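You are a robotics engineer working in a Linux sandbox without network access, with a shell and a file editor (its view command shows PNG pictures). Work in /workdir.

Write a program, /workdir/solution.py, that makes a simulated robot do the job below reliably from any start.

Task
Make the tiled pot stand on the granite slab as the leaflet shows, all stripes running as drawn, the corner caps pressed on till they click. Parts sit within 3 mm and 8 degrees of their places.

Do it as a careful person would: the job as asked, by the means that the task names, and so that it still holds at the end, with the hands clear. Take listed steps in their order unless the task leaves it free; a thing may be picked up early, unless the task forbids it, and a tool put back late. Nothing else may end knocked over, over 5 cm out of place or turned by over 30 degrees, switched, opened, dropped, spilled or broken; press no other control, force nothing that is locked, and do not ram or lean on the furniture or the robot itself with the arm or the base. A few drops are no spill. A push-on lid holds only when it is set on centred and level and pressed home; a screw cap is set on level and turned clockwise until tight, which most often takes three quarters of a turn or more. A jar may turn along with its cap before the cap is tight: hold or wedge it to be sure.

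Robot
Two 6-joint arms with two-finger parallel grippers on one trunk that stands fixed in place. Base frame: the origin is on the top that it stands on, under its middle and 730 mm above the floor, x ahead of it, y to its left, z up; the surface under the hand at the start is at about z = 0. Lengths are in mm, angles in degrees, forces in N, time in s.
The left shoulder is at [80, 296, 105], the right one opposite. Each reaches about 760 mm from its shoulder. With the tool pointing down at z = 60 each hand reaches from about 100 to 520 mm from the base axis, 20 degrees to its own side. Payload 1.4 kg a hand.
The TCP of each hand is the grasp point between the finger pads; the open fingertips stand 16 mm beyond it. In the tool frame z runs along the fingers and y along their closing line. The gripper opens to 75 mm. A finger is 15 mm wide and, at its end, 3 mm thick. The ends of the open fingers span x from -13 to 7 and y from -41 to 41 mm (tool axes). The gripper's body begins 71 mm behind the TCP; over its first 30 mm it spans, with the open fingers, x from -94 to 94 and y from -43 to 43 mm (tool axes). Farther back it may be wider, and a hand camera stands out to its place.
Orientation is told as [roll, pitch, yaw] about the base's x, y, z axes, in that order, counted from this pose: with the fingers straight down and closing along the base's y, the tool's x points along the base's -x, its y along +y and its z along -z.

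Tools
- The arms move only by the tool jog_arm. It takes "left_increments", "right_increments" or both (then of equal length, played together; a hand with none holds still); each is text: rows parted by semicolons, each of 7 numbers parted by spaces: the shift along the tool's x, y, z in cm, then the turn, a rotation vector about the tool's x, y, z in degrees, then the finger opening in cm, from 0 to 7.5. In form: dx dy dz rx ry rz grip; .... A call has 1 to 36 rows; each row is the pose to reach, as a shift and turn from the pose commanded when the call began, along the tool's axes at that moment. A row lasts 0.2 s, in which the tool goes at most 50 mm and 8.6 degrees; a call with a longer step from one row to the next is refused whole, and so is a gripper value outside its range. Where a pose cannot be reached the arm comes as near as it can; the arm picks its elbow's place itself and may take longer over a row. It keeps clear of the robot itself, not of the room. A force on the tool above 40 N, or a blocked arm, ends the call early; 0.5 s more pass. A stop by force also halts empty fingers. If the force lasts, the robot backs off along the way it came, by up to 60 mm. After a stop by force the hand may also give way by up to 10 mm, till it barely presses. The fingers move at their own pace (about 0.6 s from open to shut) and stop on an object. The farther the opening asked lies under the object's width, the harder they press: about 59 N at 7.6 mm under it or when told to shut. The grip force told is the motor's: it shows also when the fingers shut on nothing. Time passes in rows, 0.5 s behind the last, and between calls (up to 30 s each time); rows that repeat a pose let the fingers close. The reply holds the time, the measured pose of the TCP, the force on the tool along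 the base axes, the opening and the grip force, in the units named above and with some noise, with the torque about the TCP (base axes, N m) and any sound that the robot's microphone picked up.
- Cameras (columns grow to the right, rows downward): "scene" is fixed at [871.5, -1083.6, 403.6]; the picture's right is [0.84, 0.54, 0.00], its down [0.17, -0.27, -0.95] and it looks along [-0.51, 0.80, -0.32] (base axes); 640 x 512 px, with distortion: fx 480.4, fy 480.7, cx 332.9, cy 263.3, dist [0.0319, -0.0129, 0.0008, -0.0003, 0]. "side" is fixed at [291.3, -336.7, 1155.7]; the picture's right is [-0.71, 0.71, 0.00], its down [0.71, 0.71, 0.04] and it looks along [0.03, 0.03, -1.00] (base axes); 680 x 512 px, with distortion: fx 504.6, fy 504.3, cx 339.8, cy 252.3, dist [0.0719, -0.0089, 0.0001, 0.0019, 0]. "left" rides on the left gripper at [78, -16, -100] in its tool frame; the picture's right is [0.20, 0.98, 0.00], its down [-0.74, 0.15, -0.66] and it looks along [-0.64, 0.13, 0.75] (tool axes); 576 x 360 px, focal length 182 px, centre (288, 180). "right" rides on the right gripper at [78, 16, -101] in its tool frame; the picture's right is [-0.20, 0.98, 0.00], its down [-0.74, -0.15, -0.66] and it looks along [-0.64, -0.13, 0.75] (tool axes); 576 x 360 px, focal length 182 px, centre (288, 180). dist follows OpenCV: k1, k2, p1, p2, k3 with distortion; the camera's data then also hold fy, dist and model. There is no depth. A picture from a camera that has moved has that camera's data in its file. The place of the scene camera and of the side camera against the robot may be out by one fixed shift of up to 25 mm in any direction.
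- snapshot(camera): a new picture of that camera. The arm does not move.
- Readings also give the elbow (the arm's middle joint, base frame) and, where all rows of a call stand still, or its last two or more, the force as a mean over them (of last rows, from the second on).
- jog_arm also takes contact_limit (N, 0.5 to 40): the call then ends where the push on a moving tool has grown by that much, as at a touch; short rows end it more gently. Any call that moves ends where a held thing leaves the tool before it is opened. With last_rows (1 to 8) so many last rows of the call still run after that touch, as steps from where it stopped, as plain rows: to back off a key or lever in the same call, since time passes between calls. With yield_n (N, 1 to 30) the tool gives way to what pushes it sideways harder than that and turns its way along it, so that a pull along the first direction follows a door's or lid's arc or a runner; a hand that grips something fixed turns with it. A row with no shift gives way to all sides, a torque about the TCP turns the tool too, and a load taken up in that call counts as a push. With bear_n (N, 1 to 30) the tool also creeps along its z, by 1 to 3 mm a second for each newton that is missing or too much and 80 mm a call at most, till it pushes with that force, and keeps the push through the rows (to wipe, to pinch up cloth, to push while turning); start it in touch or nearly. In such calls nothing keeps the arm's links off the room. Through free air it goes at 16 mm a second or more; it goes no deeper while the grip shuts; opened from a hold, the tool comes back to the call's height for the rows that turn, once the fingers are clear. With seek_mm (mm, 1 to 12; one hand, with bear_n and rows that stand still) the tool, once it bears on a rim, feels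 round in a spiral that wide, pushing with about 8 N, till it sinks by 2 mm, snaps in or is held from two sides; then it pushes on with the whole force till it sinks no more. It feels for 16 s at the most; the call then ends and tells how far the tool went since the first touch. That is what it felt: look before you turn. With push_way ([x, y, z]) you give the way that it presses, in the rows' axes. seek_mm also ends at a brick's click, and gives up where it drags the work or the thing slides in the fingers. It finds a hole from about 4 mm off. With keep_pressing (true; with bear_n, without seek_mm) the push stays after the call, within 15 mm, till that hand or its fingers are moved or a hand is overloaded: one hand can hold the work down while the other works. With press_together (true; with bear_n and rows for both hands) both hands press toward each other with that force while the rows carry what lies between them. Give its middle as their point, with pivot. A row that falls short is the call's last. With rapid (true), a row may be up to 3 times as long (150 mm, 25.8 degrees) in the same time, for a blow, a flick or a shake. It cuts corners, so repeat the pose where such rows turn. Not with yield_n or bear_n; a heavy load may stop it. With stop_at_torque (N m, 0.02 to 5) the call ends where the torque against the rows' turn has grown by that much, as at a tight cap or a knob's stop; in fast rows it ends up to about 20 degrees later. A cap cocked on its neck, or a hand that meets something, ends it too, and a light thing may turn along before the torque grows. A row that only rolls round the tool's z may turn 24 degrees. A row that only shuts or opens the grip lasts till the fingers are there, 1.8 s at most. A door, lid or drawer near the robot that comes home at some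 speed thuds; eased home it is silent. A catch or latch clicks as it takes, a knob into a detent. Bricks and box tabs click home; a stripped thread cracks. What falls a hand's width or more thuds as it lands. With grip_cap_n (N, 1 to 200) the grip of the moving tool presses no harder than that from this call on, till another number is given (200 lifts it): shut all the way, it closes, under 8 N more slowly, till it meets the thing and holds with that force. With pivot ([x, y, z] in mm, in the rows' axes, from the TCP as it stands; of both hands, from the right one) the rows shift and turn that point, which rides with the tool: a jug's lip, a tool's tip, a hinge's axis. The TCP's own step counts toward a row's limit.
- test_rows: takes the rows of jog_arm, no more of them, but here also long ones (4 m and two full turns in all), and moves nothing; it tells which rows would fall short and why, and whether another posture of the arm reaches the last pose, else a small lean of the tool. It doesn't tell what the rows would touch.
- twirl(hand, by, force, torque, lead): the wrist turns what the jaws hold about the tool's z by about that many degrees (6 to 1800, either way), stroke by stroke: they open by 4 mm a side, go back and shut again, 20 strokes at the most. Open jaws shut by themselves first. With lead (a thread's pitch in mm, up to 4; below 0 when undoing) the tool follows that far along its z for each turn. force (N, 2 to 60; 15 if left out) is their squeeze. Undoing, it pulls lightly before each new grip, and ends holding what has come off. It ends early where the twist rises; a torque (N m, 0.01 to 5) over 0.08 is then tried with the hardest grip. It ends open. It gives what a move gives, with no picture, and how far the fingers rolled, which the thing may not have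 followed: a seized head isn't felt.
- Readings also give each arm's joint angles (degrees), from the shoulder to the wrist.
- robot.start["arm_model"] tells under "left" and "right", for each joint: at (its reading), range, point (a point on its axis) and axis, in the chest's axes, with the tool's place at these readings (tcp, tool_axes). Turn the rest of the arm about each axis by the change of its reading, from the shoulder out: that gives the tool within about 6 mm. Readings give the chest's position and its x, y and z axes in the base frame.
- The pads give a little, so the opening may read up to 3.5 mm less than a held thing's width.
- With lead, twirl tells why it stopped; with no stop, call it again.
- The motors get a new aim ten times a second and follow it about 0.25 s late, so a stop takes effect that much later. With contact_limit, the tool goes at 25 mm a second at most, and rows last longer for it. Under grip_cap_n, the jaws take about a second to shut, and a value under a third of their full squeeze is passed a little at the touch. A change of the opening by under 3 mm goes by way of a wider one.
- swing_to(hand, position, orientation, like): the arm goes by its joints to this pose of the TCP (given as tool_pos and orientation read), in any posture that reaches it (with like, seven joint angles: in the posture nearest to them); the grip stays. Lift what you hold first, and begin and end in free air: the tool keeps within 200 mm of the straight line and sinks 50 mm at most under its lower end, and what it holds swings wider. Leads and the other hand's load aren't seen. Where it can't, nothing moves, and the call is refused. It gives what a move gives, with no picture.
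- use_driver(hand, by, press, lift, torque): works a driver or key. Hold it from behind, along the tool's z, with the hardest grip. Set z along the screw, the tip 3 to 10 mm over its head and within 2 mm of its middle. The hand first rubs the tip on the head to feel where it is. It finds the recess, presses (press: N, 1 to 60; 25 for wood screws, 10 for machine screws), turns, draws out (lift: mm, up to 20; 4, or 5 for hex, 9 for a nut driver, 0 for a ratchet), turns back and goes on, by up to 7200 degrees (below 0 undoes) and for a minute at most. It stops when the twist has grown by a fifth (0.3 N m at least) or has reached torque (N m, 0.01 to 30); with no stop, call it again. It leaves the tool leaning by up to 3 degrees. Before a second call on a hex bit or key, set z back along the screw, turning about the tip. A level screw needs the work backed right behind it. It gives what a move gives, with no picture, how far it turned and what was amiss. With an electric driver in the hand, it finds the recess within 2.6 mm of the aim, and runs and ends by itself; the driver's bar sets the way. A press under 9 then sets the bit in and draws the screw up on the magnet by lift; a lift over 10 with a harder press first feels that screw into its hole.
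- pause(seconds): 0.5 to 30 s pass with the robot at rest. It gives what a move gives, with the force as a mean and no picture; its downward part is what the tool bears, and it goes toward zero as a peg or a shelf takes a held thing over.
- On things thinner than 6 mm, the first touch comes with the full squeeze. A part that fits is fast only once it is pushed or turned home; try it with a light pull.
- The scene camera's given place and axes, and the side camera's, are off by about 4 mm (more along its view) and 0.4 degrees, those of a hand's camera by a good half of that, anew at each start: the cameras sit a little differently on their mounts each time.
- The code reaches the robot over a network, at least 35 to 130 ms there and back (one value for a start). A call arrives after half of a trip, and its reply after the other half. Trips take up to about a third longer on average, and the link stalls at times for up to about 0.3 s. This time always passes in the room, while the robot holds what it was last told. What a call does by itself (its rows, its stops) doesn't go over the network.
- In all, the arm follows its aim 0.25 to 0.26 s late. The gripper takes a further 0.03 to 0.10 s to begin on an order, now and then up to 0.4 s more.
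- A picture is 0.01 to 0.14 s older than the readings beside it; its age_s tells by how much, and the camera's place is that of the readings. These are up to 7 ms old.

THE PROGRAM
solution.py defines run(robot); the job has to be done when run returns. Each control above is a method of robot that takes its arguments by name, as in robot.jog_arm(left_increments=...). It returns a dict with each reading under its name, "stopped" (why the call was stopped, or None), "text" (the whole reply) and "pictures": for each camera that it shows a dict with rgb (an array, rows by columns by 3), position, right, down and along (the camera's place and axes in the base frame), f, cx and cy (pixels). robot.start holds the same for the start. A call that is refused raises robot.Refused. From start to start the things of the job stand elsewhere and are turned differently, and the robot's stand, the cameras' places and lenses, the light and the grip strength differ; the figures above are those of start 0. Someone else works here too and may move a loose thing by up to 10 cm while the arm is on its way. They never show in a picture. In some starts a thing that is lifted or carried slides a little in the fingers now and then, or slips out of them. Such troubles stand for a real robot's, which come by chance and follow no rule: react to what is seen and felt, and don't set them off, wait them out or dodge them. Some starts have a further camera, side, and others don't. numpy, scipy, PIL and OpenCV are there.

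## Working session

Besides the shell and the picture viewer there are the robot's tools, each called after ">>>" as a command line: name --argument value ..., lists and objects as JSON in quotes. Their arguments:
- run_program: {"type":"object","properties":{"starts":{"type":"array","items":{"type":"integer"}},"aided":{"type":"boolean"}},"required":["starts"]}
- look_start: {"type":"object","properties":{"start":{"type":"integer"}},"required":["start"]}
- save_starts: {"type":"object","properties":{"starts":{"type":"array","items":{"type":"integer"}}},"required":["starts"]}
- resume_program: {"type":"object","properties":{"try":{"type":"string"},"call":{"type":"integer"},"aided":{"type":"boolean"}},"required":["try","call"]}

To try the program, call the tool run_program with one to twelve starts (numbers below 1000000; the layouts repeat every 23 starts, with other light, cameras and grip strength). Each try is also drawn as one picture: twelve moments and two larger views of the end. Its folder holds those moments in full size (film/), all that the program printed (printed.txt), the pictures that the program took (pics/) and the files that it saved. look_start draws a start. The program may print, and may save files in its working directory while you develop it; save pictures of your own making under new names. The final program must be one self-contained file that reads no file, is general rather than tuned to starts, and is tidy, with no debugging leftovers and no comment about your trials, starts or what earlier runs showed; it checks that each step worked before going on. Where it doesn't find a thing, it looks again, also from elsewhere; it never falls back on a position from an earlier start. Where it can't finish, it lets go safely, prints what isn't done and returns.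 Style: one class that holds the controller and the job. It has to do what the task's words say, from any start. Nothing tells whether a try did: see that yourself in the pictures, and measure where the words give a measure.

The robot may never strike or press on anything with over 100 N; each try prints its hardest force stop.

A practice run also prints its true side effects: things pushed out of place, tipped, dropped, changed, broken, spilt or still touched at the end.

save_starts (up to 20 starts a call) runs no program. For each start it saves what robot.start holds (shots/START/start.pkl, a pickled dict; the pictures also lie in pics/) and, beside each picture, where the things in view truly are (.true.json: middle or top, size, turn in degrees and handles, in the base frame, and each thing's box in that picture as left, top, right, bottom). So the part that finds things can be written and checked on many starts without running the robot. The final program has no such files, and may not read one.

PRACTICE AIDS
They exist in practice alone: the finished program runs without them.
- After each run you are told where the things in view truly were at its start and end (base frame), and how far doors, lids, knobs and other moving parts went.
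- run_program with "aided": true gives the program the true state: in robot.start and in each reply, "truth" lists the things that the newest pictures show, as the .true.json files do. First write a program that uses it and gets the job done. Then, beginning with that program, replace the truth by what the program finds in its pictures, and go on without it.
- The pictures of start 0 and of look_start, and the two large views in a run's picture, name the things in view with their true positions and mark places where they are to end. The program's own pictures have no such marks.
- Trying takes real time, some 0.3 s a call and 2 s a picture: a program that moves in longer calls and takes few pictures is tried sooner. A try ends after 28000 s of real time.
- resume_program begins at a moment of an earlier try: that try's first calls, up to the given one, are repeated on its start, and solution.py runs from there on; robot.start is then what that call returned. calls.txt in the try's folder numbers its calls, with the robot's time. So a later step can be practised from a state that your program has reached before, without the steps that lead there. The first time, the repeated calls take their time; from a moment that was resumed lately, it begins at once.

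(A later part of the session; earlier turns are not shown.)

```bash
cd /workdir/dev; cat src/b_vision.py
```

```text
def hand_mask(mount, opening):
    """1 where the camera sees past its own gripper."""
    mask = np.zeros(PICTURE, np.uint8)
    mask[3:-3, 3:-3] = 1
    fingers = project(carry(inverse(mount), finger_corners(opening)))
    for finger in fingers:
        for section in range(len(FINGER) - 1):
            fill_hull(mask, finger[section:section + 2].reshape(-1, 2), 0)
    body = [(x, y, z) for x in (-92, 12) for y in (-45, 45) for z in (-62, -100)]
    fill_hull(mask, project(carry(inverse(mount), np.array(body, float))), 0)
    return cv2.erode(mask, np.ones((5, 5), np.uint8))


def finger_edges(opening):
    """The fingers' outline as their own camera sees it, in the tool frame."""
    edges = []
    for sign, finger in zip((1, -1), finger_corners(opening)):
        for start, end, dark in ((finger[0, 3], finger[1, 3], (0, -sign, 0)),
                                 (finger[1, 3], finger[2, 3], (0, -sign, 0)),
                                 (finger[0, 2], finger[0, 3], (0, 0, -1)),
                                 (finger[0, 2], finger[0, 0], (0, sign, 0)),
                                 (finger[0, 0], finger[1, 0], (0, sign, 0))):
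            trim = 0.2 * (end - start)
            edges.append(straight_edge(start + trim, end - trim, dark, spacing=2))
    return np.vstack(edges)


def quarters(eye):
    """The four quarter turns, each with the eye as it is seen from the turned frame."""
    return [(turn, turn[:3, :3].T @ eye) for turn in spin(2, np.arange(4) * 90.0)]


def slab_edges(eye, ribs=True):
    """The slab's rim and the sides of its ribs as they show to an eye in its frame."""
    edges = []
    for turn, (_, ahead, above) in quarters(eye):
        y, z = ((SLAB_HALF, SLAB_BOTTOM + BEVEL / 2) if ahead > SLAB_HALF
                else (SLAB_HALF - BEVEL, SLAB_TOP))
        lines = [straight_edge((-94, y, z), (94, y, z), (0, 1, 0), LIGHT, 5)]
        for rib, cell in itertools.product((-1.5, -0.5, 0.5, 1.5), (-1, 0, 1)) if ribs else ():
            slant = (rib * PITCH - ahead) / (above - SLAB_TOP)
            y, z = np.add((rib * PITCH, SLAB_TOP), max(RIB, key=lambda at: at[0] + slant * at[1]))
            lines.append(straight_edge((cell * PITCH - 18, y, z), (cell * PITCH + 18, y, z),
                                       (0, -1, 0), LIGHT, 6))
        edges.append(moved_edges(turn, np.vstack(lines)))
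    return np.vstack(edges)


def part_edges(kind, eye, foot=False, inlaid=False):
    """A part's outline and stripes as they show to an eye in its frame.

    On the table its foot shows too; inlaid, a tile is brighter than the joints round it.
    """
    if kind == "cap":
        radius, toward = HALF[kind][0], np.arctan2(eye[1], eye[0])
        half = np.linspace(-1.35, 1.35, 14)
        sides = [straight_edge(radius * way + (0, 0, 2), radius * way + (0, 0, THICKNESS - 2),
                               way, BRASS, 2)
                 for way in np.outer((1, -1), (-np.sin(toward), np.cos(toward), 0))]
        return np.vstack([round_edge((0, 0, THICKNESS), radius, toward + np.pi + half, 1, BRASS),
                          round_edge((0, 0, THICKNESS), radius + BEVEL, toward + half, 1, ANY),
                          round_edge((0, 0, 0), radius, toward + half, 1, BRASS), *sides])
    edges, bands, top = [], BANDS.get(kind, ()), THICKNESS - BEVEL / 2
    for index, (turn, (_, ahead, _)) in enumerate(quarters(eye)):
        along, out = HALF[kind][::-1] if index % 2 else HALF[kind]
        side = (ahead - out) * THICKNESS * FOCUS / length(eye) ** 2       # its breadth in pixels
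        lines = [straight_edge((2 - along, out, z), (along - 2, out, z), (0, 1, 0),
                               LIGHT if inlaid and bands else ANY, 1.5 if along < 10 else 4)
                 for z, shows in ((top, not 0 < side < 2.5), (0, foot and side > 0)) if shows]
        for (limit, inner), (_, outer) in zip(bands, bands[1:]):
            if abs(inner - outer) > 0.25 and (kind == "centre" or index % 2 == 0):
                half = (limit if kind == "centre" else along) - 2
                lines.append(straight_edge((-half, limit, THICKNESS), (half, limit, THICKNESS),
                                           (0, np.sign(inner - outer), 0), LIGHT, 4))
        if kind == "strip" and index % 2 == 0:
            lines.append(round_edge((DOWEL, 0, top), HOLE_RADIUS, np.arange(18) * np.pi / 9, -1, ANY))
        edges += [moved_edges(turn, line) for line in lines]
    return np.vstack(edges)


def unhidden(eye, edges, parts):
    """Which edge samples none of these parts hides or crowds."""
    seen = np.ones(len(edges), bool)
    for part in parts:
        seen &= ~hidden(eye, edges[:, :3], part.pose, half_size(part.kind) + 1)
    return seen


def below(view, height):
    """The frame of a level plane, with its origin under the camera."""
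    return shift(*view.camera[:2, 3], height)


def top_view(view, plane, scale, span):
    """The picture laid out on a frame's xy plane, span round its origin, and where it is valid."""
    steps = np.arange(-span, span, scale)
    x, y = np.meshgrid(steps, steps)
    pixels = project(carry(inverse(view.camera) @ plane, np.stack([x, y, 0 * x], axis=-1)))
    return sample(view.image, pixels), sample(view.clear, pixels) > 0.99


def best_matches(image, patterns, floor, spacing, most):
    """Peaks of the correlation with any (pattern, mask), as (score, column, row, index)."""
    size = len(patterns[0][0])
    scores = np.nan_to_num([cv2.matchTemplate(image, pattern, cv2.TM_CCOEFF_NORMED, mask=mask)
                            for pattern, mask in patterns], posinf=0, neginf=0)
    score = scores.max(axis=0)
    peaks = (score >= cv2.dilate(score, np.ones((spacing, spacing), np.uint8))) & (score > floor)
    found = [(score[row, column], column + size / 2 - 0.5, row + size / 2 - 0.5,
              scores[:, row, column].argmax()) for row, column in zip(*np.nonzero(peaks))]
    return sorted(found, reverse=True)[:most]


def turned_grid(half, scale, yaw):
    """x and y, in a turned frame, of the pixels of a square pattern."""
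    steps = np.arange(-half, half + 0.01, scale, dtype=np.float32)
    x, y = np.meshgrid(steps, steps)
    cosine, sine = np.float32(np.cos(np.radians(yaw))), np.float32(np.sin(np.radians(yaw)))
    return x * cosine + y * sine, y * cosine - x * sine


def fit_slab(view, guess, placed, spread, reaches=(5, 3, 2, 1.5)):
    """Refines the slab's pose by its own edges and those of the parts placed on it.

    The fit is sound if the edges meet the picture's in both directions, at the rim and inside.
    """
    eye = (inverse(guess) @ view.camera)[:3, 3]
    groups = [(None, slab_edges(eye))] + [
        (part, moved_edges(part.pose, part_edges(part.kind, carry(inverse(part.pose), eye[None])[0], inlaid=True)))
        for part in placed if part.kind != "cap"]
    blockers = list(placed)
    if view.held is not None:
        blockers.append(Record(kind=view.held.kind, pose=inverse(guess) @ view.tool @ view.held.pose))
    edges = np.vstack([edges[unhidden(eye, edges, [part for part in blockers if part is not owner])]
                       for owner, edges in groups])
    fit = fit_pose(view, inverse(view.camera) @ guess, edges, spread, reaches)
    fit.sound = fit.count > 50
    if fit.sound:
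        group = 2 * (np.abs(fit.edges[:, :2]).max(axis=1) > SLAB_HALF - 1) + (
            np.abs(fit.edges[:, 3]) > 0.7)
        fit.groups = [(int(np.sum(group == k)), round(float(fit.met[group == k].mean()), 2)) for k in range(4) if np.any(group == k)]  #dbg
        fit.sound = all(fit.met[group == k].mean() > 0.5 for k in range(4) if np.sum(group == k) > 9)
    return fit


def find_slab(view, placed=(), yaws=np.arange(0, 90, 7.5), least=120):
    """Finds the slab anywhere in a picture, from a rough place of the camera."""
    scale, span = 5.0, 620
    top, valid = top_view(view, below(view, SLAB_TOP), scale, span)
    grey = top.mean(axis=2)
    grey[~valid] = np.median(grey[valid])
    patterns = []
    for yaw in yaws:
        x, y = turned_grid(150, scale, yaw)
        points = np.stack([x, y, 0 * x + SLAB_TOP + 1], axis=-1)
        bright = np.maximum(np.abs(x), np.abs(y)) < SLAB_HALF
        for part in placed:
            if part.kind == "strip":
                bright &= box_distance(points, part.pose, half_size("strip")) > 0
        patterns.append((np.float32(bright), None))
    fits, spread = [], (30, 30, 25, 4, 4, 10)
    for _, column, row, index in best_matches(grey, patterns, 0.4, 15, 3):
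        guess = below(view, 0) @ flat(scale * column - span, scale * row - span, yaws[index])
        pose = inverse(view.camera) @ guess
        rim = fit_pose(view, pose, slab_edges(inverse(pose)[:3, 3], ribs=False), spread,
                       (14, 10, 6, 4))
        fits += [fit_slab(view, start, placed, spread, (8, 6, 4, 3, 2, 1.5))
                 for start in (guess, view.camera @ rim.pose)]
    fits = [fit for fit in fits if fit.count > least and fit.share > (0.65 if placed else 0.8)
            and lean(view.camera @ fit.pose) < 10]
    return max(fits, key=lambda fit: fit.count, default=None)


def find_leaflet(views, slab):
    """The leaflet's frame, from its bright foot of known width on the dark table."""
    scale, yaws = 5.0, np.arange(-70, 70.1, 2.0)
    x, y = np.meshgrid(np.arange(0, 1100, scale), np.arange(-850, 850, scale))
    ground = np.stack([x, y, 0 * x], axis=-1)
    weight = np.full(x.shape, 1e-3)
    total = 0.5 * weight
    for view in views:
        seen = carry(inverse(view.camera), ground)
        pixels = project(seen)
        near = (sample(view.clear, pixels) > 0.99) * (300 / length(seen)) ** 4
        shade = sample(view.image, pixels).mean(axis=2) / view.table
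        total += near * np.clip(2 * (shade - 1.25), 0, 1)
        weight += near
    bright = np.float32(total / weight)
    bright[box_distance(ground, slab, np.full(3, SLAB_HALF + 10)) <= 0] = 0
    scores = []
    for yaw in yaws:
        depth, side = turned_grid(340, scale, yaw)
        side = np.abs(side) - LEAFLET_HALF
        areas = ((1, (side < 0) & (depth > 0) & (depth < 35)),
                 (-1, (side < 60) & (depth < 0) & (depth > -35)),
                 (-0.4, (side > 0) & (side < 40) & (depth > 0) & (depth < 25)),
                 (-0.6, (side > 20) & (side < 100) & (depth > 0) & (depth < 120)))
        kernel = sum(sign * area / area.sum() for sign, area in areas)
        scores.append(cv2.filter2D(bright, -1, np.float32(kernel)))
    far = np.maximum(length(ground - slab[:3, 3]) - 350, 0)
    scores = (np.array(scores) - far / 1500) * (x > 250)
    index, row, column = np.unravel_index(scores.argmax(), scores.shape)
    debug("leaflet", x[row, column], y[row, column], yaws[index], float(scores.max()), float((scores * (np.hypot(x - x[row, column], y - y[row, column]) > 150)).max()))  #dbg
    return flat(x[row, column], y[row, column], yaws[index]) if scores.max() > 0.3 else None


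@lru_cache(None)
def appearance(kind, yaw, scale, blur):
    """A part on the table as seen from above, with each pixel's distance outside it."""
    half = np.ceil((1.2 * max(HALF[kind]) + 7) / scale) * scale
    x, y = np.abs(turned_grid(half, scale / 2, yaw))
    out = (np.hypot(x, y) - HALF[kind][0] if kind == "cap"
           else np.maximum(x - HALF[kind][0], y - HALF[kind][1]))
    image = np.float32(out < 0)
    if kind in BANDS:
        limits, shades = np.transpose(BANDS[kind] + ((np.inf, TABLE_SHADE),))
        across = np.where((out > 0) | (kind == "centre"), np.maximum(x, y), y)
        image = np.float32(shades[np.searchsorted(limits, across)])
    return cv2.GaussianBlur(image, (0, 0), 2 * blur / scale)[::2, ::2].copy(), out[::2, ::2]


def stand_out(view, kind, colours):
    """The colour feature in which a kind of part differs most from the table."""
    red, green, blue = np.moveaxis(colours / view.tint / view.table, -1, 0)
    if kind == "cap":
        return np.float32(np.clip((red + green) / 2 - 1.4 * blue, 0, 0.6))
    if kind == "strip":
        return np.float32(np.clip((red - green) / (red + green + 0.3) - 0.01, 0, 0.11))
    return np.float32(np.minimum((red + green + blue) / 3, 5))


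def resemblance(view, kind, pose, strict=False):
    """How well the picture shows a part of this kind at a pose in the camera's frame, 0 to 1.

    A strict judgement wants nearly all of the part in view, and in its usual colour.
    """
    whole = 0.85 if strict else 0.4
    blur = round(max(1, 1.1 * length(pose[:3, 3]) / FOCUS))
    pattern, out = appearance(kind, 0, 1.5, blur)
    steps = 1.5 * (np.arange(len(out)) - len(out) // 2)
    x, y = np.meshgrid(steps, steps)
    upper, lower = (project(carry(pose, np.stack([x, y, 0 * x + z], axis=-1)))
                    for z in (THICKNESS, 0))
    colours, clear = sample(view.image, upper), sample(view.clear, upper) > 0.99
    inside, ring = clear & (out < -2), clear & (out > 3) & (out < 9)
    if inside.sum() < whole * np.sum(out < -2) or not ring.any():
        return 0.0
    value = stand_out(view, kind, colours)
    red, green, blue = colours[inside].mean(axis=0) / view.tint / view.table
    view.colour = (float((red - blue) / (red + blue)), float(green))  #dbg
    low, high, dark, bright = COLOURS[kind]
    if strict and not (low < (red - blue) / (red + blue + 1e-6) < high and dark < green < bright):
        return 0.0
    if kind in BANDS:
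        shading = np.linalg.qr(np.c_[x[inside], y[inside], np.ones(inside.sum())])[0]
        seen, drawn = (one[inside] - shading @ (one[inside] @ shading) for one in (value, pattern))
        return seen @ drawn / (length(seen) * length(drawn) + 1e-9)
    limit = max(np.median(value[inside]) / 2, 0.2 if kind == "cap" else 0.015)
    beside = np.minimum(value, stand_out(view, kind, sample(view.image, lower))) < limit
    ends = [beside[ring & (sign * x > HALF[kind][0])] for sign in (1, -1)]
    free = min(np.mean(zone) if len(zone) else 1 - whole / 2 for zone in [beside[ring]] + ends)
    return np.mean(value[inside] > limit) * min(1, 0.3 + free)


def match_holes(view, pose, slack):
    """A strip's pose in the camera's frame, moved so that its holes meet the picture's; or None."""
    along = np.arange(-86.0, 87)
    lines = np.stack(np.broadcast_arrays(along[:, None], (0, 6, -6), THICKNESS), axis=-1)
    pixels = project(carry(pose, lines))
    middle, *sides = np.moveaxis(sample(view.image, pixels), 1, 0)
    contrast = np.min([length(middle - side) / (length(side) + 5) for side in sides], axis=0)
    contrast *= (sample(view.clear, pixels) > 0.99).all(axis=1)
    contrast = np.minimum(contrast, 0.4)
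    plain, holes = np.convolve(contrast, np.ones(7) / 7, "same"), {}
    for place in (DOWEL, -DOWEL):
        peak = np.argmax(plain * (np.abs(along - place) < slack))
        if plain[peak] > 0.14:
            holes[place] = np.average(along, weights=contrast ** 2 * (np.abs(along - along[peak]) < 7))
    if not holes:
        return None
    top = pose @ shift(x=np.mean([seen - place for place, seen in holes.items()]), z=THICKNESS)
    if len(holes) == 2:
        top[:3, 3] *= 2 * DOWEL / (holes[DOWEL] - holes[-DOWEL])
    return top @ shift(z=-THICKNESS)


def fit_part(view, kind, guess, spread, reaches=(5, 3, 2, 1.5), others=(), strict=False,
             pivot=np.eye(4)):
    """Refines a part's world pose; the result tells how well the picture bears it out.

    spread counts along and about the axes of the pivot, a pose in the part's frame.
    """
    edges = part_edges(kind, (inverse(guess) @ view.camera)[:3, 3], guess[2, 3] < 8, bool(others))
    edges = edges[unhidden(view.camera[:3, 3], moved_edges(guess, edges), others)]
    edges, prior = moved_edges(inverse(pivot), edges), inverse(view.camera) @ guess @ pivot
    start, holed = prior, True
    if kind == "strip":
        start = fit_pose(view, prior, edges, np.multiply(spread, (0.01, 1, 0.01, 0.01, 0.01, 1)),
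                         reaches).pose
        matched = match_holes(view, start @ inverse(pivot), 5 * spread[0])
        holed = matched is not None
        start, reaches = matched @ pivot if holed else start, (4, 3, 2, 1.5)
    fit = fit_pose(view, prior, edges, spread, reaches, start)
    pose = fit.pose @ inverse(pivot)
    part = loose_part(kind, view.camera @ pose, FOCUS / length(pose[:3, 3]))
    part.share, part.likeness = fit.share, holed * resemblance(view, kind, pose, strict)
    return part


def find_parts(view, plane, span, stray=None):
    """The parts that lie on a frame's xy plane, within span of its origin.

    A stray kind is sought alone, and may lie at some slant to the plane.
    """
    found = []
    spread = (6, 6, 8, 6, 6, 6) if stray else (6, 6, 1.5, 0.3, 0.3, 6)
    for kinds, scale, step in ((TILES, 2.5, 10), (("cap",), 2.5, 180), (("strip",), 3.5, 4)):
        if stray and stray not in kinds:
            continue
        top, valid = top_view(view, plane @ shift(z=THICKNESS), scale, span)
        image = stand_out(view, kinds[0], top)
        image[~valid] = kinds is TILES
        image += 0.01 * np.random.default_rng(0).standard_normal(image.shape, np.float32)
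        choices = [(kind, yaw) for kind in ([stray] if stray else kinds)
                   for yaw in range(0, 90 if kind == "centre" else 180, step)]
        border = 12 if "strip" in kinds else 0 if stray in TILES else None
        patterns = [(pattern, None if border is None else np.float32(out < border))
                    for kind, yaw in choices for pattern, out in [appearance(kind, yaw, scale, 2)]]
        for _, column, row, index in best_matches(image, patterns, 0.5, int(25 / scale), int(span / 12)):
            kind, yaw = choices[index]
            guess = plane @ flat(scale * column - span, scale * row - span, yaw)
            if kind in ("grey", "cream") and not stray:
                trials = [(kind, guess @ spin(2, turn)) for kind in TILES[1:] for turn in (0, 90)]
                kind, guess = max(trials, key=lambda trial: resemblance(
                    view, trial[0], inverse(view.camera) @ trial[1], strict=True))
            part = fit_part(view, kind, guess, spread, (6, 4, 2.5, 1.5)[not stray:], strict=not stray)
            part.colour = getattr(view, "colour", None)  #dbg
            if part.likeness > 0.72 and part.share > 0.45:
                found.append(part)
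    return found


def find_strays(view, slab, kind):
    """The parts of a kind that lie on the slab or lean on its rim, the clearest last."""
    found = find_parts(view, slab @ shift(z=SLAB_TOP + RIDGE), 150 + 1.2 * HALF[kind][0], kind)
    for side, along, turn, tilt in itertools.product(
            range(0, 360, 90), (-75, 0, 75), (-25, 0, 25), () if kind == "cap" else (10, 23, 36, 50)):
        plane = slab @ spin(2, side) @ flat(SLAB_HALF, along, turn, SLAB_TOP + RIDGE) @ spin(1, tilt)
        eye = (inverse(plane) @ view.camera)[:3, 3]
        if eye[2] > 0.45 * length(eye) and length(eye) < 330:
            found += find_parts(view, plane @ shift(x=10), 45 + 1.6 * HALF[kind][0], kind)
    return sorted(found, key=lambda part: part.share + part.likeness)


def redness(view, pose):
    """How much the picture shows of a strip's colour where the top of one at this pose would be."""
    points = np.array([(x, y, THICKNESS) for x in range(-70, 71, 10) for y in (-4, 4)])
    pixels = project(carry(inverse(view.camera) @ pose, points))
    colours = sample(view.image, pixels)[sample(view.clear, pixels) > 0.99]
    return np.median(stand_out(view, "strip", colours)) if len(colours) > 10 else 0.0


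def along_ray(view, pose, height):
    """The pose, moved to this height along the ray on which the view shows it."""
    ray = (pose @ shift(z=THICKNESS / 2) - view.camera)[:3, 3]
    return shift(*ray * (height - pose[2, 3]) / ray[2]) @ pose


def sharpness(arm, postures, points):
    """Pixels to the mm with which each posture's camera would show each point."""
    mask, sharp = hand_mask(arm.mount, arm.opening), []
    for first in range(0, len(postures), 200):
        cameras = tool_pose(arm, postures[first:first + 200]) @ arm.mount
        seen = carry(inverse(cameras), points)
        distance = length(seen)
        rise = np.maximum(cameras[:, 2, 3:] - points[:, 2], 0) / distance
        clear = sample(mask, project(seen)) > 0.99
        sharp.append(np.float32(clear * FOCUS * np.sqrt(rise) / distance))
    return np.vstack(sharp)
```

```bash
cd /workdir/dev; cat src/d_motion.py src/e_look.py
```

```text
# ---------------------------------------------------------------------------- the job
class PotStandBuilder:
    """Sees through the hand cameras, steers both arms by their joints and does the job."""

    def __init__(self, robot):
        self.robot = robot
        self.arms = [Record(name=name, side=side, finger_mount=camera_mount(side), grip=OPEN,
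                            lag=np.array([FRICTION, FRICTION]), held=None, sights=[], unsure=True)
                     for name, side in SIDES.items()]
        self.clicks = 0                           # caps that have snapped on and stayed on
        self.lost = None                          # where a part last left the fingers
        self.read(robot.start)
        for arm in self.arms:
            set_model(arm, MODEL)
            arm.command = arm.q.copy()
        self.slab = self.leaflet = None
        self.slab_places, self.misfit = [], 0.0
        self.lookouts = lookout_postures()
        self.parts, self.placed = [], []          # loose in the world's frame, in the slab's
        self.slots = [Record(kind=kind, pose=spin(2, turn) @ flat(*place, SLAB_TOP), failures=0)
                      for kind, place in QUARTER.items()
                      for turn in range(0, 1 if kind == "centre" else 360, 90)]
        x, y = np.meshgrid(np.arange(-120.0, 860, 30), np.arange(-990.0, 991, 30))
        self.ground = np.c_[x.ravel(), y.ravel(), np.full(x.size, THICKNESS)]
        self.seen, self.interest = np.zeros(len(self.ground)), np.ones(len(self.ground))
        self.active, self.failed_picks = self.arms[0], []

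    # ------------------------------------------------------------------------ moving
    def other(self, arm):
        return self.arms[arm is self.arms[0]]

    def read(self, reply):
        for arm in self.arms:
            tool = shift(*reply[arm.name + "_tool_pos"])
            tool[:3, :3] = Rotation.from_euler(
                "xyz", reply[arm.name + "_orientation"], degrees=True).as_matrix()
            arm.q = solve_joints(arm.side, inverse(shoulder(arm.side)) @ tool @ spin(1, 180))
            arm.angles = list(reply[arm.name + "_joint angles"])
            arm.opening = reply[arm.name + "_gripper_width"]
            arm.force = np.array(reply[arm.name + "_ft_force"])
            if arm.held is not None and arm.opening < width(arm.held.kind) - 4.5:
                debug("LOST", arm.held.kind, arm.opening, tool[:3, 3])  #dbg
                self.lost, arm.held = tool_pose(arm, arm.q) @ arm.held.pose, None
        heard = str(reply.get("heard"))
        self.clicks += heard.count("snap") - heard.count("pop")
        if reply.get("heard"): debug("heard", heard, self.clicks)  #dbg
        return reply

    def settle(self, arm):
        """Commands the present posture outright, so that the command is known exactly."""
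        arm.command = arm.q.copy()
        tool = shoulder(arm.side) @ links(arm.side, arm.command)[3] @ spin(1, 180)
        turn = Rotation.from_matrix(tool[:3, :3]).as_euler("xyz", degrees=True)
        with suppress(self.robot.Refused):
            reply = self.read(self.robot.swing_to(hand=arm.name, position=tool[:3, 3].tolist(),
                                                  orientation=turn.tolist(), like=arm.angles))
            arm.unsure = bool(reply["stopped"])

    def play(self, arm, postures, grips=None, retreat=True, **options):
        """Commands one posture a row; tells whether all rows were played without a stop.

        Where the robot keeps the arm off itself, the arm goes back a few rows.
        """
        grips = np.full(len(postures), arm.grip) if grips is None else np.array(grips)
        track = np.vstack([arm.command, postures])
        for first in range(0, len(postures), 36):
            batch = postures[first:first + 36]
            steps = to_vector(inverse(links(arm.side, arm.command)[3]) @ links(arm.side, batch)[3])
            rows = np.c_[steps[:, :3] / 10, steps[:, 3:], grips[first:first + 36] / 10]
            text = ";".join(" ".join(f"{value:.4f}" for value in row) for row in rows)
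            try:
                reply = self.read(self.robot.jog_arm(**{arm.name + "_increments": text}, **options))
            except self.robot.Refused:
                return False
            if reply["stopped"] or options or any("out of reach" in key for key in reply):
                debug("stopped", arm.name, reply["stopped"], [k + ":" + str(reply[k]) for k in reply if "reach" in k or "seek" in k])  #dbg
                arm.command, arm.unsure = arm.q.copy(), True
                if retreat and "would meet" in reply["text"]:
                    nearest = np.argmin(length(track - arm.q))
                    self.play(arm, track[nearest::-1][:7], retreat=False)
                return False
            arm.command = batch[-1].copy()
        if track[-12:, 2].min() < STRETCHED and np.ptp(track[-12:, 2]) > 1:
            self.read(self.robot.pause(seconds=1.0))
        return True

    def clearance(self, arm, q, grip=None, held=None, other_q=None):
        """How far an arm in these postures stays from table, leaflet, robot and itself."""
        centres, radii = arm_balls(arm, q)
        grip = arm.grip if grip is None else grip
        floor = np.minimum((centres[..., 2] - radii).min(axis=-1), 3 * guard_room(arm.side, q, grip) - 12)
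        tips = finger_corners(grip).reshape(-1, 3)
        if held is not None:
            tips = np.vstack([tips, carry(held.pose, outline(held.kind))])
        centres = np.concatenate([centres, carry(tool_pose(arm, q), tips)], axis=-2)
        radii = np.r_[radii, np.zeros(len(tips))]
        others, sizes = arm_balls(self.other(arm), self.other(arm).q if other_q is None else other_q)
        others, sizes = np.vstack([others, TRUNK[:, :3]]), np.r_[sizes + 20, TRUNK[:, 3]]
        outer = len(BALLS[0]) + 2
        gaps = length(centres[..., outer:, None, :] - others) - radii[outer:, None] - sizes
        room = np.minimum(floor, gaps.min(axis=(-1, -2)))
        if self.leaflet is not None:
            room = np.minimum(room, (leaflet_distance(centres, self.leaflet) - radii).min(axis=-1))
        return room

    def lowest(self, arm, q):
        """Height of the lowest point of the arm, the fingers and what they hold."""
        tips = finger_corners(arm.grip).reshape(-1, 3)
        if arm.held is not None:
            tips = np.vstack([tips, carry(arm.held.pose, outline(arm.held.kind))])
        centres, radii = arm_balls(arm, q)
        return np.minimum(carry(tool_pose(arm, q), tips)[..., 2].min(axis=-1),
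                          (centres[..., 2] - radii + 8).min(axis=-1))

    def route(self, arm, goal, margin=20):
        """A free joint path to the goal, drawn in and raised as far as needed, or None."""
        ends = np.array([arm.command, goal])
        margin = min(margin, self.clearance(arm, ends, held=arm.held).min() - 2)
        floor = min(CARRY_HEIGHT - 8, self.lowest(arm, ends).min() - 2)
        slack = min(0, joint_room(ends).min() - 0.5)
        ends = to_polar(ends)
        best, most = None, max(margin - 8, margin / 2)
        for radius, rise, upright in itertools.product((600, 340, 270, 205), (0, 35, 80), (0, 1)):
            via = ends.copy()
            via[:, 1] = np.clip(via[:, 1], 190 * upright, radius)
            if upright:
                via[:, 2:5] = to_polar(FOLDED)[2:5] - (50, 0, 0)
            via[:, 2] += rise
            path = from_polar(between([ends[0], *via, ends[1]], 24))
            if joint_room(path).min() > slack and self.lowest(arm, path).min() >= floor:
                room = self.clearance(arm, path, held=arm.held).min()
                if room >= margin:
                    return path
                if room > most:
                    best, most = path, room
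        return best

    def follow(self, arm, path):
        """Runs along a joint path; tells whether the arm got to its end."""
        played = self.play(arm, paced(arm.side, path, 36, 7.5))
        miss = to_vector(inverse(tool_pose(arm, arm.q)) @ tool_pose(arm, arm.command))
        if not played or length(miss[:3]) > 20 or length(miss[3:]) > 4:
            debug("follow short", arm.q - path[-1])  #dbg
            arm.unsure = True
            return False
        return True

    def travel(self, arm, goal, margin=20):
        """Moves through free air to a posture; tells whether the arm got there."""
        self.rise(arm, CARRY_HEIGHT - 6, 8)
        if arm.unsure:
            self.settle(arm)
        path = self.route(arm, goal, margin)
        if path is None: debug("no route", arm.name, arm.command, goal)  #dbg
        return path is not None and self.follow(arm, path)

    def lags(self, arm, way):
        """How far the joints trail their commands while they slide in these ways (+1, -1, 0)."""
        return way * arm.lag[(way < 0).astype(int), np.arange(6)]

    def line(self, arm, start, move, step):
        """Postures that carry the tool along a line, as far as its joints allow, led by their lag."""
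        parts = np.linspace(0, 1, int(length(move) / step) + 2)
        path = joints_for(arm, np.array([shift(*part * np.array(move)) @ start for part in parts]))
        path = path[np.cumprod(joint_room(path) > -1.5, dtype=bool)]
        if len(path) < 2:
            return np.zeros((0, 6))
        slope = np.gradient(path, length(move) * parts[1], axis=0)
        path += self.lags(arm, np.sign(slope) * (np.abs(slope) > 0.015))
        return np.clip(path, JOINT_MIN - 1, JOINT_MAX + 1)

    def rise(self, arm, height=CARRY_HEIGHT, slack=1):
        """Lifts straight up till the lowest point of hand and load is at that height."""
        lift = height - self.lowest(arm, arm.q)
        if lift > slack:
            path = self.line(arm, tool_pose(arm, arm.q), (0, 0, lift), 2.5)
            self.play(arm, np.vstack([arm.q, path[:3], path[4:-1:4], path[-1:]]))

    def descend(self, arm, pose, height, push=0.0):
        """Comes down on a pose with every joint sliding a known way, so that its lag is known.

        The run-up lies height above the pose; the command ends push below it.
        """
        if arm.unsure:
            self.rise(arm)
            self.settle(arm)
        heights = np.r_[np.linspace(height, 0, int(height / 3) + 2), -push]
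        path = joints_for(arm, np.array([shift(z=z) @ pose for z in heights]))
        if joint_room(path).min() < -1.5:
            return False
        way = np.where(path[-2] < path[0] - 0.1, -1, 1)
        lag, run_up = self.lags(arm, way), way * np.clip(1.0 - np.abs(path[-2] - path[0]), 0.3, 1)
        tool = tool_pose(arm, arm.q)
        lift = pose[2, 3] + height - tool[2, 3]
        rows = np.vstack([arm.command, *self.line(arm, tool, (0, 0, lift), 5)[:99 * (lift > 3)]])
        lead = paced(arm.side, between([rows[-1], path[0] - run_up - lag]), 12, 5)
        rows = np.vstack([rows[1:], lead, path[0] - run_up + lag, path[0] - run_up / 2 + lag,
                          path + lag])
        if not self.play(arm, rows):
            return False
        debug("descend", way * (path[-2] - arm.q), arm.lag[(way < 0).astype(int), np.arange(6)], arm.force)  #dbg
        if not push and arm.force[2] < 3.5:
            back = (way < 0).astype(int), np.arange(6)
            arm.lag[back] = np.clip(arm.lag[back] + 0.6 * way * (path[-2] - arm.q), -0.3, 1.3)
        return True

    def set_grip(self, arm, opening, ease=False):
        """Moves the fingers; with ease, the arm first eases off whatever it presses on."""
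        grips = [arm.grip] * 2 * ease + [opening] * 2
        arm.grip = opening
        self.play(arm, np.array([arm.q if ease else arm.command] * len(grips)), grips)

    # ------------------------------------------------------------------------ looking
    def look(self, arm):
        picture = self.robot.snapshot(camera=arm.name)["pictures"][arm.name]
        told = shift(*picture["position"])
        axes = np.transpose([picture[axis] for axis in ("right", "down", "along")])
        told[:3, :3] = Rotation.from_matrix(axes).as_matrix()
        arm.q = solve_joints(arm.side, inverse(shoulder(arm.side)) @ told
                             @ inverse(camera_mount(arm.side)))
        view = Record(arm=arm, q=arm.q.copy(), other_q=self.other(arm).q.copy(),
                      held=arm.held, opening=arm.opening, image=picture["rgb"])
        view.call = _DBG.n  #dbg
        self.situate(view)
        return view

    def situate(self, view):
        """Works out from the arm's model where a picture was taken, and the table's shade."""
        view.tool = tool_pose(view.arm, view.q)
        view.camera = view.tool @ view.arm.mount
        view.clear = hand_mask(view.arm.mount, view.opening)
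        top, valid = top_view(view, below(view, 0), 8.0, 280)
        colours = top[valid] if valid.any() else view.image[view.clear > 0]
        grey = colours.mean(axis=1)
        dark = colours[grey <= np.percentile(grey, 60)]
        view.table = float(np.median(dark.mean(axis=1)))
        view.tint = dark.mean(axis=0) / dark.mean()

    def in_sight(self, view, points):
        """Which points a view shows, past the arms, the mast and the leaflet."""
        eye = view.camera[:3, 3]
        seen = sample(view.clear, project(carry(inverse(view.camera), points))) > 0.99
        own, own_sizes = arm_balls(view.arm, view.q)
        others, sizes = arm_balls(self.other(view.arm), view.other_q)
        gripper = len(BALLS[3])
        centres = np.vstack([own[:-gripper], others, TRUNK[:, :3]])
        radii = np.r_[own_sizes[:-gripper], sizes, TRUNK[:, 3]]
        seen &= (segment_distance(centres[:, None], eye, points) > radii[:, None] - 8).all(axis=0)
        if self.leaflet is not None:
            rays = eye + np.linspace(0.05, 1, 20)[:, None, None] * (points - eye)
            seen &= leaflet_distance(rays, self.leaflet).min(axis=0) > 0
        return seen

    def visit(self, arm, worth, margin=20):
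        """Goes to the most worthwhile lookout that it can reach and takes a picture there."""
        order = np.argsort(-worth)[:150]
        order = order[worth[order] > 0]
        for index in order[self.clearance(arm, self.lookouts[order]) > margin][:12]:
            if self.travel(arm, self.lookouts[index], margin):
                return self.look(arm)
        return None

    # ------------------------------------------------------------------------ calibrating
    def note_slab(self, view):
        """Takes a view of the bare slab as a measurement for the arm's model."""
        fit = find_slab(view)
        if fit is None:
            return
        seen = view.camera @ fit.pose
        place = np.r_[seen[:2, 3], heading(seen)]
        self.slab_places = self.slab_places or [place]
        quarter = 90 * round((self.slab_places[-1][2] - place[2]) / 90)
        axes = np.kron(np.eye(2), spin(2, quarter)[:3, :3])
        spread = axes.T @ inverse(fit.information) @ axes
        spread += np.diag(np.square([0.8, 0.8, 0.8, 0.13, 0.13, 0.13]))
        sight = Record(q=view.q, pose=fit.pose @ spin(2, quarter), place=len(self.slab_places) - 1,
                       weight=inverse(np.linalg.cholesky(spread)))
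        view.arm.sights.append(sight)
        misfit, places, models = self.misfit, self.slab_places, [arm.model for arm in self.arms]
        self.adjust_models()
        if self.misfit > misfit + 22:                  # the slab has been moved
            debug("slab moved", self.misfit - misfit)  #dbg
            self.slab_places = places + [place + (0, 0, quarter)]
            sight.place += 1
            for arm, model in zip(self.arms, models):
                set_model(arm, model)
            self.adjust_models()

    def adjust_models(self):
        """Fits both arms' models and the slab's places to all views of the slab."""
        def misses(arm, model, places):
            set_model(arm, model)
            found = [(model - MODEL) / MODEL_SPREAD]
            if arm.sights:
                q, poses, weights, index = (np.array([getattr(sight, key) for sight in arm.sights])
                                            for key in ("q", "pose", "weight", "place"))
                slabs = np.array([flat(*place) for place in places.reshape(-1, 3)])[index]
                miss = to_vector(inverse(tool_pose(arm, q) @ arm.mount @ poses) @ slabs)
                found += list(np.einsum("nij,nj->ni", weights, miss))
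            return np.concatenate(found)

        def all_misses(values):
            *models, places = np.split(values, (len(MODEL), 2 * len(MODEL)))
            return np.concatenate([misses(arm, model, places)
                                   for arm, model in zip(self.arms, models)])

        values = np.concatenate([arm.model for arm in self.arms] + self.slab_places)
        for _ in range(2):
            miss = all_misses(values)
            slope = np.transpose([(all_misses(values + step) - miss) / 0.01
                                  for step in 0.01 * np.eye(len(values))])
            change = np.zeros(len(values))
            for _ in range(6):
                weighted = slope.T / np.sqrt(1 + ((miss + slope @ change) / 2) ** 2)
                change = -np.linalg.solve(weighted @ slope + 1e-6 * np.eye(len(values)),
                                          weighted @ miss)
            values = values + change
        self.misfit = np.sum(8 * (np.sqrt(1 + (all_misses(values) / 2) ** 2) - 1))
        self.slab_places = list(values[2 * len(MODEL):].reshape(-1, 3))
        self.slab = flat(*self.slab_places[-1])
        debug("models", len(self.arms[0].sights), len(self.arms[1].sights), float(self.misfit))  #dbg

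    def fit_fingers(self, arm, views):
        """Finds where the camera truly sits from the dark fingers in its pictures."""
        image = np.percentile([view.image for view in views], 88, axis=0).astype(np.float32)
        still = Record(image=image, clear=np.ones(PICTURE, np.float32))
        fit = fit_pose(still, inverse(camera_mount(arm.side)), finger_edges(views[-1].opening),
                       (5, 5, 5, 0.01, 0.01, 0.01), (10, 8, 5, 3, 2))
        debug("fingers", fit.share, (inverse(fit.pose) - camera_mount(arm.side))[:3, 3])  #dbg
        if fit.share > 0.6:
            arm.finger_mount = inverse(fit.pose)
            set_model(arm, arm.model)

    def fold(self, arm):
        """Draws an arm in and up where it stands, then turns it inward."""
        corners = [arm.command, np.r_[arm.command[0], FOLDED[1:5], arm.command[5]],
                   np.r_[FOLDED[:5], -110]]
        self.follow(arm, from_polar(between(to_polar(np.array(corners)))))

    def look_round(self):
        """The first pictures, from folded postures that need no knowledge of the room."""
        views = []
        for arm in self.arms:
            self.fold(arm)
            self.settle(arm)
        for azimuth in (35, 15, 50):
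            for arm in self.arms:
                for roll in (-110, -55, 0, 55, 110):
                    self.follow(arm, between([arm.command, np.r_[azimuth, FOLDED[1:5], roll]]))
                    views.append(self.look(arm))
                self.fit_fingers(arm, views[-5:])
                for view in views[-5:]:
                    self.situate(view)
                    self.note_slab(view)
            if self.slab is not None:
                for view in views:
                    self.situate(view)
                self.leaflet = find_leaflet(views, self.slab)
                if self.leaflet is not None:
                    return views
        raise RuntimeError("the slab or the leaflet is not to be seen")

    def park(self, arm):
        """Takes an arm up out of the other's way; tells whether it is there."""
        return length(arm.command - PARKED) < 1 or self.travel(arm, PARKED)

    def take_over(self, arm):
        """Makes way for an arm to work."""
        self.park(self.other(arm))
        self.active = arm
        return arm

    def calibrate(self, arm):
        """Views the slab from unlike postures, which shows how the arm truly stands."""
        points = carry(self.slab, np.array([(x, y, SLAB_TOP) for x in (-90, -30, 30, 90)
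                                            for y in (-90, -30, 30, 90)]))
        scale = np.array([40, 35, 40, 25, 20, 70])
        views = []
        while len(views) < 14 and len(arm.sights) < 9 + (len(views) < 6) * 99:
            sharp = sharpness(arm, self.lookouts, points)
            tried = [sight.q for sight in arm.sights] + [view.q for view in views] + [FOLDED]
            novelty = length((self.lookouts[:, None] - tried) / scale).min(axis=1)
            worth = (sharp > 0).mean(axis=1) ** 2 * np.minimum(sharp.mean(axis=1), 0.7) * novelty
            view = self.visit(arm, worth, 50 if len(arm.sights) < 3 else 35)
            if view is None:
                break
            views.append(view)
            self.note_slab(view)
        return views

    def survey(self):
        """Finds slab and leaflet, calibrates both arms and notes the parts seen meanwhile."""
        views = self.look_round()
        for arm in sorted(self.arms, key=lambda arm: -len(arm.sights)):
            views += self.calibrate(self.take_over(arm))
        for view in views:
            self.situate(view)
        leaflet = find_leaflet(views, self.slab)
        self.leaflet = self.leaflet if leaflet is None else leaflet
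        for view in views:
            self.note_parts(view)

    # ------------------------------------------------------------------------ finding parts
    def slab_gap(self, points):
        return box_distance(points, self.slab, np.array([SLAB_HALF, SLAB_HALF, PIN_TOP / 2]))

    def on_slab(self):
        """The placed parts, in the world's frame."""
        return [Record(kind=part.kind, pose=self.slab @ part.pose) for part in self.placed]

    def is_raised(self, part):
        """Whether a loose part lies on the slab rather than on the table."""
        return part.pose[2, 3] > 3 and self.slab_gap(carry(part.pose, outline(part.kind))).min() < 5

    def is_placed(self, view, part):
        """Whether what a view shows as a loose part may just be one of the placed ones."""
        seen = along_ray(view, part.pose, SLAB_TOP)
        for fixed in self.on_slab():
            off = inverse(fixed.pose) @ seen
            if part.kind == "strip":
                alike = fixed.kind == "strip" and abs(off[1, 3]) < 14 and abs(off[1, 0]) < 0.2
            else:
                alike = HALF[fixed.kind] == HALF[part.kind] and length(off[:2, 3]) < 9
            if alike:
                return True
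        return False

    def drop(self, part):
        self.parts = [known for known in self.parts if known is not part]

    def reach_to(self, points):
        """How far points lie from the nearer shoulder, as seen from above."""
        return np.min([length(points[..., :2] - arm.base[:2, 3]) for arm in self.arms], axis=0)

    def note_parts(self, view, span=400, stray=None):
        """Adds the loose parts on the table, and those of the stray kind on the slab."""
        shown = self.in_sight(view, self.ground) & (
            np.abs(self.ground - view.camera[:3, 3])[:, :2].max(axis=1) < span - 60)
        self.seen = np.maximum(self.seen, shown * sharpness(view.arm, view.q[None], self.ground)[0])
        found = [part for part in find_parts(view, below(view, 0), span)
                 if self.slab_gap(carry(part.pose, 0.7 * outline(part.kind))).min() > 0]
        if stray:
            found += [part for part in find_strays(view, self.slab, stray) if part.sharpness > 0.55
                      and self.is_raised(part) and not self.is_placed(view, part)]
        for part in found:
            corners = carry(part.pose, 0.7 * outline(part.kind) + (0, 0, THICKNESS))
            if self.in_sight(view, corners).mean() < 0.6 or self.reach_to(corners).min() > FULL_REACH:
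                continue
            rivals = [known for known in self.parts if overlap(known, part)]
            if all(part.sharpness > min(0.85 * known.sharpness, 0.7) for known in rivals):
                self.parts = [known for known in self.parts if not overlap(known, part)] + [part]

    def loose(self, kind):
        return [part for part in self.parts if part.kind == kind]

    def doubt(self, pose):
        """Marks the surroundings of a place as worth another look."""
        near = length(self.ground[:, :2] - pose[:2, 3]) < 140
        self.seen[near], self.interest[near] = 0, 5

    def search(self, kind):
        """Looks over what it has not yet seen well, till it knows one more such part."""
        weight = (self.interest * (leaflet_distance(self.ground, self.leaflet) > 5)
                  * (self.reach_to(self.ground) < FULL_REACH - 30))
        weight /= 1 + (length(self.ground - self.slab[:3, 3]) / 330) ** 4
        known, wanted = len(self.loose(kind)), 0.45
        for _ in range(14):
            cells = np.flatnonzero(weight * (wanted - self.seen) > 0.002)
            if not len(cells):
                break
            sharp = [np.minimum(sharpness(arm, self.lookouts, self.ground[cells]), wanted)
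                     for arm in self.arms]
            gains = [(np.maximum(one - np.maximum(self.seen[cells], 0.2), 0) @ weight[cells])
                     * (1.3 if arm is self.active else 1) for arm, one in zip(self.arms, sharp)]
            index = int(np.argmax([gain.max() for gain in gains]))
            arm = self.take_over(self.arms[index])
            view = self.visit(arm, gains[index])
            if view is None:
                weight[cells] *= np.where(sharp[index][gains[index].argmax()] > 0.2, 0.3, 1)
                continue
            self.note_parts(view)
            weight *= np.where(sharpness(arm, view.q[None], self.ground)[0] > 0.3, 0.4, 1)
            debug("search", kind, arm.name, float(gains[index].max()), len(self.parts))  #dbg
            if len(self.loose(kind)) > known:
                return
        self.seen = np.minimum(self.seen, 0.31)       # the next search begins afresh
        self.search_slab(kind)

    def search_slab(self, kind):
        """Looks over the slab from several sides for a part that has fallen on it, or into place."""
        known, placed = len(self.loose(kind)), len(self.placed)
        for view, slab in self.overlook_slab(self.take_over(self.nearest_arm()), 5):
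            for slot in self.slots:
                if slot.kind == kind and slot.failures and self.judge(view, slab, kind, slot.pose).seated:
                    self.fill(slot, slot.pose)
            self.note_parts(view, 300, kind)
            debug("search slab", kind, len(self.parts))  #dbg
            if len(self.loose(kind)) > known or len(self.placed) > placed:
                return
```

```bash
cd /workdir/dev; cat src/f_plan.py
```

```text
    # ------------------------------------------------------------------------ planning
    def elbow_room(self, arm, q, grip, ignore=None):
        """How far fingers and gripper stay from the slab and the loose parts."""
        tools = tool_pose(arm, q)
        centres, radii = arm_balls(arm, q)
        points = np.concatenate([carry(tools, finger_skin(grip)), centres], axis=-2)
        radii = np.r_[np.zeros(points.shape[-2] - len(radii)), radii + 3]
        gaps = [box_distance(points, part.pose, half_size(part.kind))
                for part in self.parts if part is not ignore]
        if ignore is None or not self.is_raised(ignore):
            gaps.append(self.slab_gap(points))
        else:                                          # the part lies on the slab
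            bare = box_distance(points, self.slab, np.array([SLAB_HALF, SLAB_HALF, SLAB_TOP / 2]))
            gaps += [bare + 2, points[..., 2] + 2]
            gaps += [box_distance(points, part.pose, half_size(part.kind)) + 2
                     for part in self.on_slab() if not overlap(part, ignore) or part.kind != ignore.kind]
        return (np.min(gaps + [points[..., 2] + 20], axis=0) - radii).min(axis=-1)

    def strain(self, arm, tools):
        """Postures for tool poses, and how awkward each is to reach and to lift from."""
        q = joints_for(arm, tools)
        lifted = joints_for(arm, shift(z=34) @ tools)
        room = np.minimum(joint_room(q), joint_room(lifted))
        stretch = length(tools[..., :2, 3] - arm.base[:2, 3]) / 450
        return q, np.where(room > 2, 8 / np.maximum(room, 2) + stretch ** 2, np.inf)

    def grudge(self, arm, tools):
        """A cost on tool poses near those at which the arm has failed; infinite after three."""
        count = sum(length(to_vector(inverse(tool) @ tools) / (25, 25, 25, 9, 9, 25)) < 1
                    for tried, tool in self.failed_picks if tried is arm)
        return np.where(count < 3, 25 * count, np.inf)

    def pick_costs(self, arm, part):
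        """What each of the part's grasps costs where it lies; infinite where it is barred."""
        poses, costs = grasps(part.kind)
        q, strain = self.strain(arm, part.pose @ poses)
        costs, able = costs + strain, np.isfinite(strain)
        if able.any():
            grip = width(part.kind) + 7
            room = self.clearance(arm, q[able], grip, other_q=PARKED)
            near = self.elbow_room(arm, q[able], grip, part)
            costs[able] += np.where((room > 2) & (near > 1),
                                    20 / np.maximum(room, 2) + 6 / np.maximum(near, 1), np.inf)
        return costs

    def slot_costs(self, arm, kind, poses):
        """For each grasp the cost of its best free slot, with that slot and the part's turn."""
        slots = [slot for slot in self.slots if slot.kind == kind]
        turns = symmetries(kind)
        places = np.array([slot.pose @ turns for slot in slots]).reshape(-1, 4, 4)
        q, costs = self.strain(arm, self.slab @ places[:, None] @ poses)
        costs += 1.5 * np.repeat([slot.failures for slot in slots], len(turns))[:, None]
        tilt = -np.degrees(np.arcsin(poses[:, 2, 0]))
        costs[:, (tilt > 35) | (tilt < -29) | (np.abs(poses[:, 0, 3]) > 45)] = np.inf
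        if kind == "grey":
            costs += 2 * np.abs(poses[:, 1, 1])      # the fingers have more room along the stripes
        able = np.isfinite(costs)
        if able.any():
            room = self.clearance(arm, q[able], width(kind), other_q=PARKED)
            costs[able] += np.where(room > 8, 40 / np.maximum(room, 8), np.inf)
        best = costs.argmin(axis=0)
        return costs.min(axis=0), [(slots[index // len(turns)], places[index]) for index in best]

    def free_spot(self, arm, kind, grasp):
        """The best free place on the table to set a part down for the next grasp, or None."""
        middle = self.ground[(self.seen > 0.3) & (self.ground[:, 0] > 100)] * (1, 1, 0)
        yaws = np.arange(0, 360, 30)
        spots = np.array([flat(x, y, yaw) for x, y, _ in middle for yaw in yaws])
        q, costs = self.strain(arm, spots @ grasp)
        spots, q, costs = (one[np.isfinite(costs)] for one in (spots, q, costs))
        gap = self.table_room(kind, spots)
        spots, q, costs = (one[gap > 12] for one in (spots, q, costs + 60 / np.maximum(gap, 12)))
        onward = 30 + length(spots[:, :3, 3] - self.slab[:3, 3]) / 30
        poses, own = grasps(kind)
        for taker in self.arms:
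            ending = own + self.slot_costs(taker, kind, poses)[0]
            chosen = np.argsort(ending)[:54 if kind == "cap" else 12]
            for index in chosen[np.isfinite(ending[chosen])]:
                onward = np.minimum(onward, ending[index] + self.strain(taker, spots @ poses[index])[1])
        for index in np.argsort(costs + onward)[:200]:
            if (self.clearance(arm, q[index], width(kind), other_q=PARKED) > 5
                    and self.elbow_room(arm, q[index], width(kind) + 14) > 3):
                return spots[index], costs[index] + onward[index]
        return None, np.inf

    def table_room(self, kind, spots, ignore=None):
        """How far a part at these spots would lie from everything else."""
        points = carry(spots, outline(kind) + (0, 0, THICKNESS / 2))
        gaps = [box_distance(points, part.pose, half_size(part.kind))
                for part in self.parts if part is not ignore]
        gaps += [length(points[..., :2] - foot) - 120 for foot in ((0, 0), (60, 300), (60, -300))]
        gaps += [self.slab_gap(points) - 5, leaflet_distance(points, self.leaflet) - 30]
        return np.minimum(np.min(gaps, axis=(0, -1)), 40)

    def choose_pick(self, kind):
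        """The best (arm, part, grasp): straight to a slot if it can be, else by the table."""
        poses, options = grasps(kind)[0], []
        for arm in self.arms:
            ending = self.slot_costs(arm, kind, poses)[0]
            for part in self.loose(kind):
                costs = self.pick_costs(arm, part) + (arm is not self.active)
                costs += np.where(np.isfinite(ending), ending, 50) + self.grudge(arm, part.pose @ poses)
                costs -= 100 * self.is_raised(part)    # one that lies on the slab is in the way
                options += [(costs[index], arm, part, poses[index], np.isfinite(ending[index]))
                            for index in np.argsort(costs)[:4] if np.isfinite(costs[index])]
        for cost, arm, part, grasp, direct in sorted(options, key=lambda option: option[0])[:10]:
            if direct or self.free_spot(arm, kind, grasp)[0] is not None:
                debug("choose", kind, arm.name, part.pose[:2, 3], "tilt", float(180 - lean(grasp)), float(cost))  #dbg
                return arm, part, grasp
        return None

    def poke_costs(self, arm, part, offset=np.eye(4), move=(0, 0, 0)):
        """What each way costs of setting the shut fingertips at a part and sliding them."""
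        poses, costs = pokes()
        start = part.pose @ offset @ poses
        for tools in (start, shift(*move) @ start):
            q, strain = self.strain(arm, tools)
            costs = costs + strain / 2
            able = np.isfinite(costs)
            if not able.any():
                return costs
            room = self.clearance(arm, q[able], 0, other_q=PARKED)
            room = np.minimum(room, self.elbow_room(arm, q[able], 0, part) + 8)
            costs[able] += np.where(room > 1, 10 / np.maximum(room, 1), np.inf)
        return costs + self.grudge(arm, start)

    def awkwardness(self, part, spots):
        """How ill a part would lie at these spots: far off, beside the robot or close to other things."""
        far = np.maximum(self.reach_to(spots[..., :3, 3]) - EASY_REACH, 0)
        back = np.maximum(200 - spots[..., 0, 3], 0)
        return far * (1 + far / 120) / 5 + back / 8 + (40 - self.table_room(part.kind, spots, part)) / 4

    def shoves(self, part):
        """Yields (cost, offset, move) for the straight pushes that leave a part lying better."""
        strip, shares = part.kind == "strip", np.linspace(0, 1, 15)[:, None]
        for turn, along in itertools.product(range(0, 360, 10), (0, 55, -55) if strip else (0,)):
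            way = spin(2, turn)[:3, 0]
            if strip and abs(way[1]) < 0.7:
                continue
            track = (along, 0, THICKNESS / 2) - np.arange(60)[:, None] * way
            start = track[np.argmax(box_distance(track, np.eye(4), half_size(part.kind)) >= RUN_UP)]
            way = levelled(part.pose, 0)[:3, :3] @ way
            moves = shares * way * (70 if along else 140)
            spots = np.array([shift(*move) @ part.pose for move in moves])
            room = self.table_room(part.kind, spots, part)
            costs = self.awkwardness(part, spots) + length(moves) / 30 + 3 * bool(along)
            costs[np.minimum.accumulate(room) < min(room[0], 2) - 2] += 20
            best = 3 + np.argmin(costs[3:])
            if costs[best] < costs[0] + 3:
                yield (costs[best] - costs[0], shift(*start[:2], 2.5 - THICKNESS),
                       moves[best] + (RUN_UP - 3) * way)

    def choose_shove(self, kind):
        """The best (arm, part, poke, move) to push a part to where it can be grasped, or None."""
        options, poses = [], pokes()[0]
        for part in self.loose(kind):
            for cost, offset, move in () if self.is_raised(part) else self.shoves(part):
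                skin = carry(offset @ poses, finger_skin(0))
                gap = box_distance(skin, np.eye(4), half_size(kind)).min(axis=1)
                for arm in self.arms:
                    costs = (self.poke_costs(arm, part, offset, move) / 2 + cost
                             + np.maximum(4 - gap, 0))
                    options.append((costs.min(), arm, part, offset @ poses[costs.argmin()], move))
        best = min(options, key=lambda option: option[0], default=(np.inf,))
        return best[1:] if np.isfinite(best[0]) else None
```

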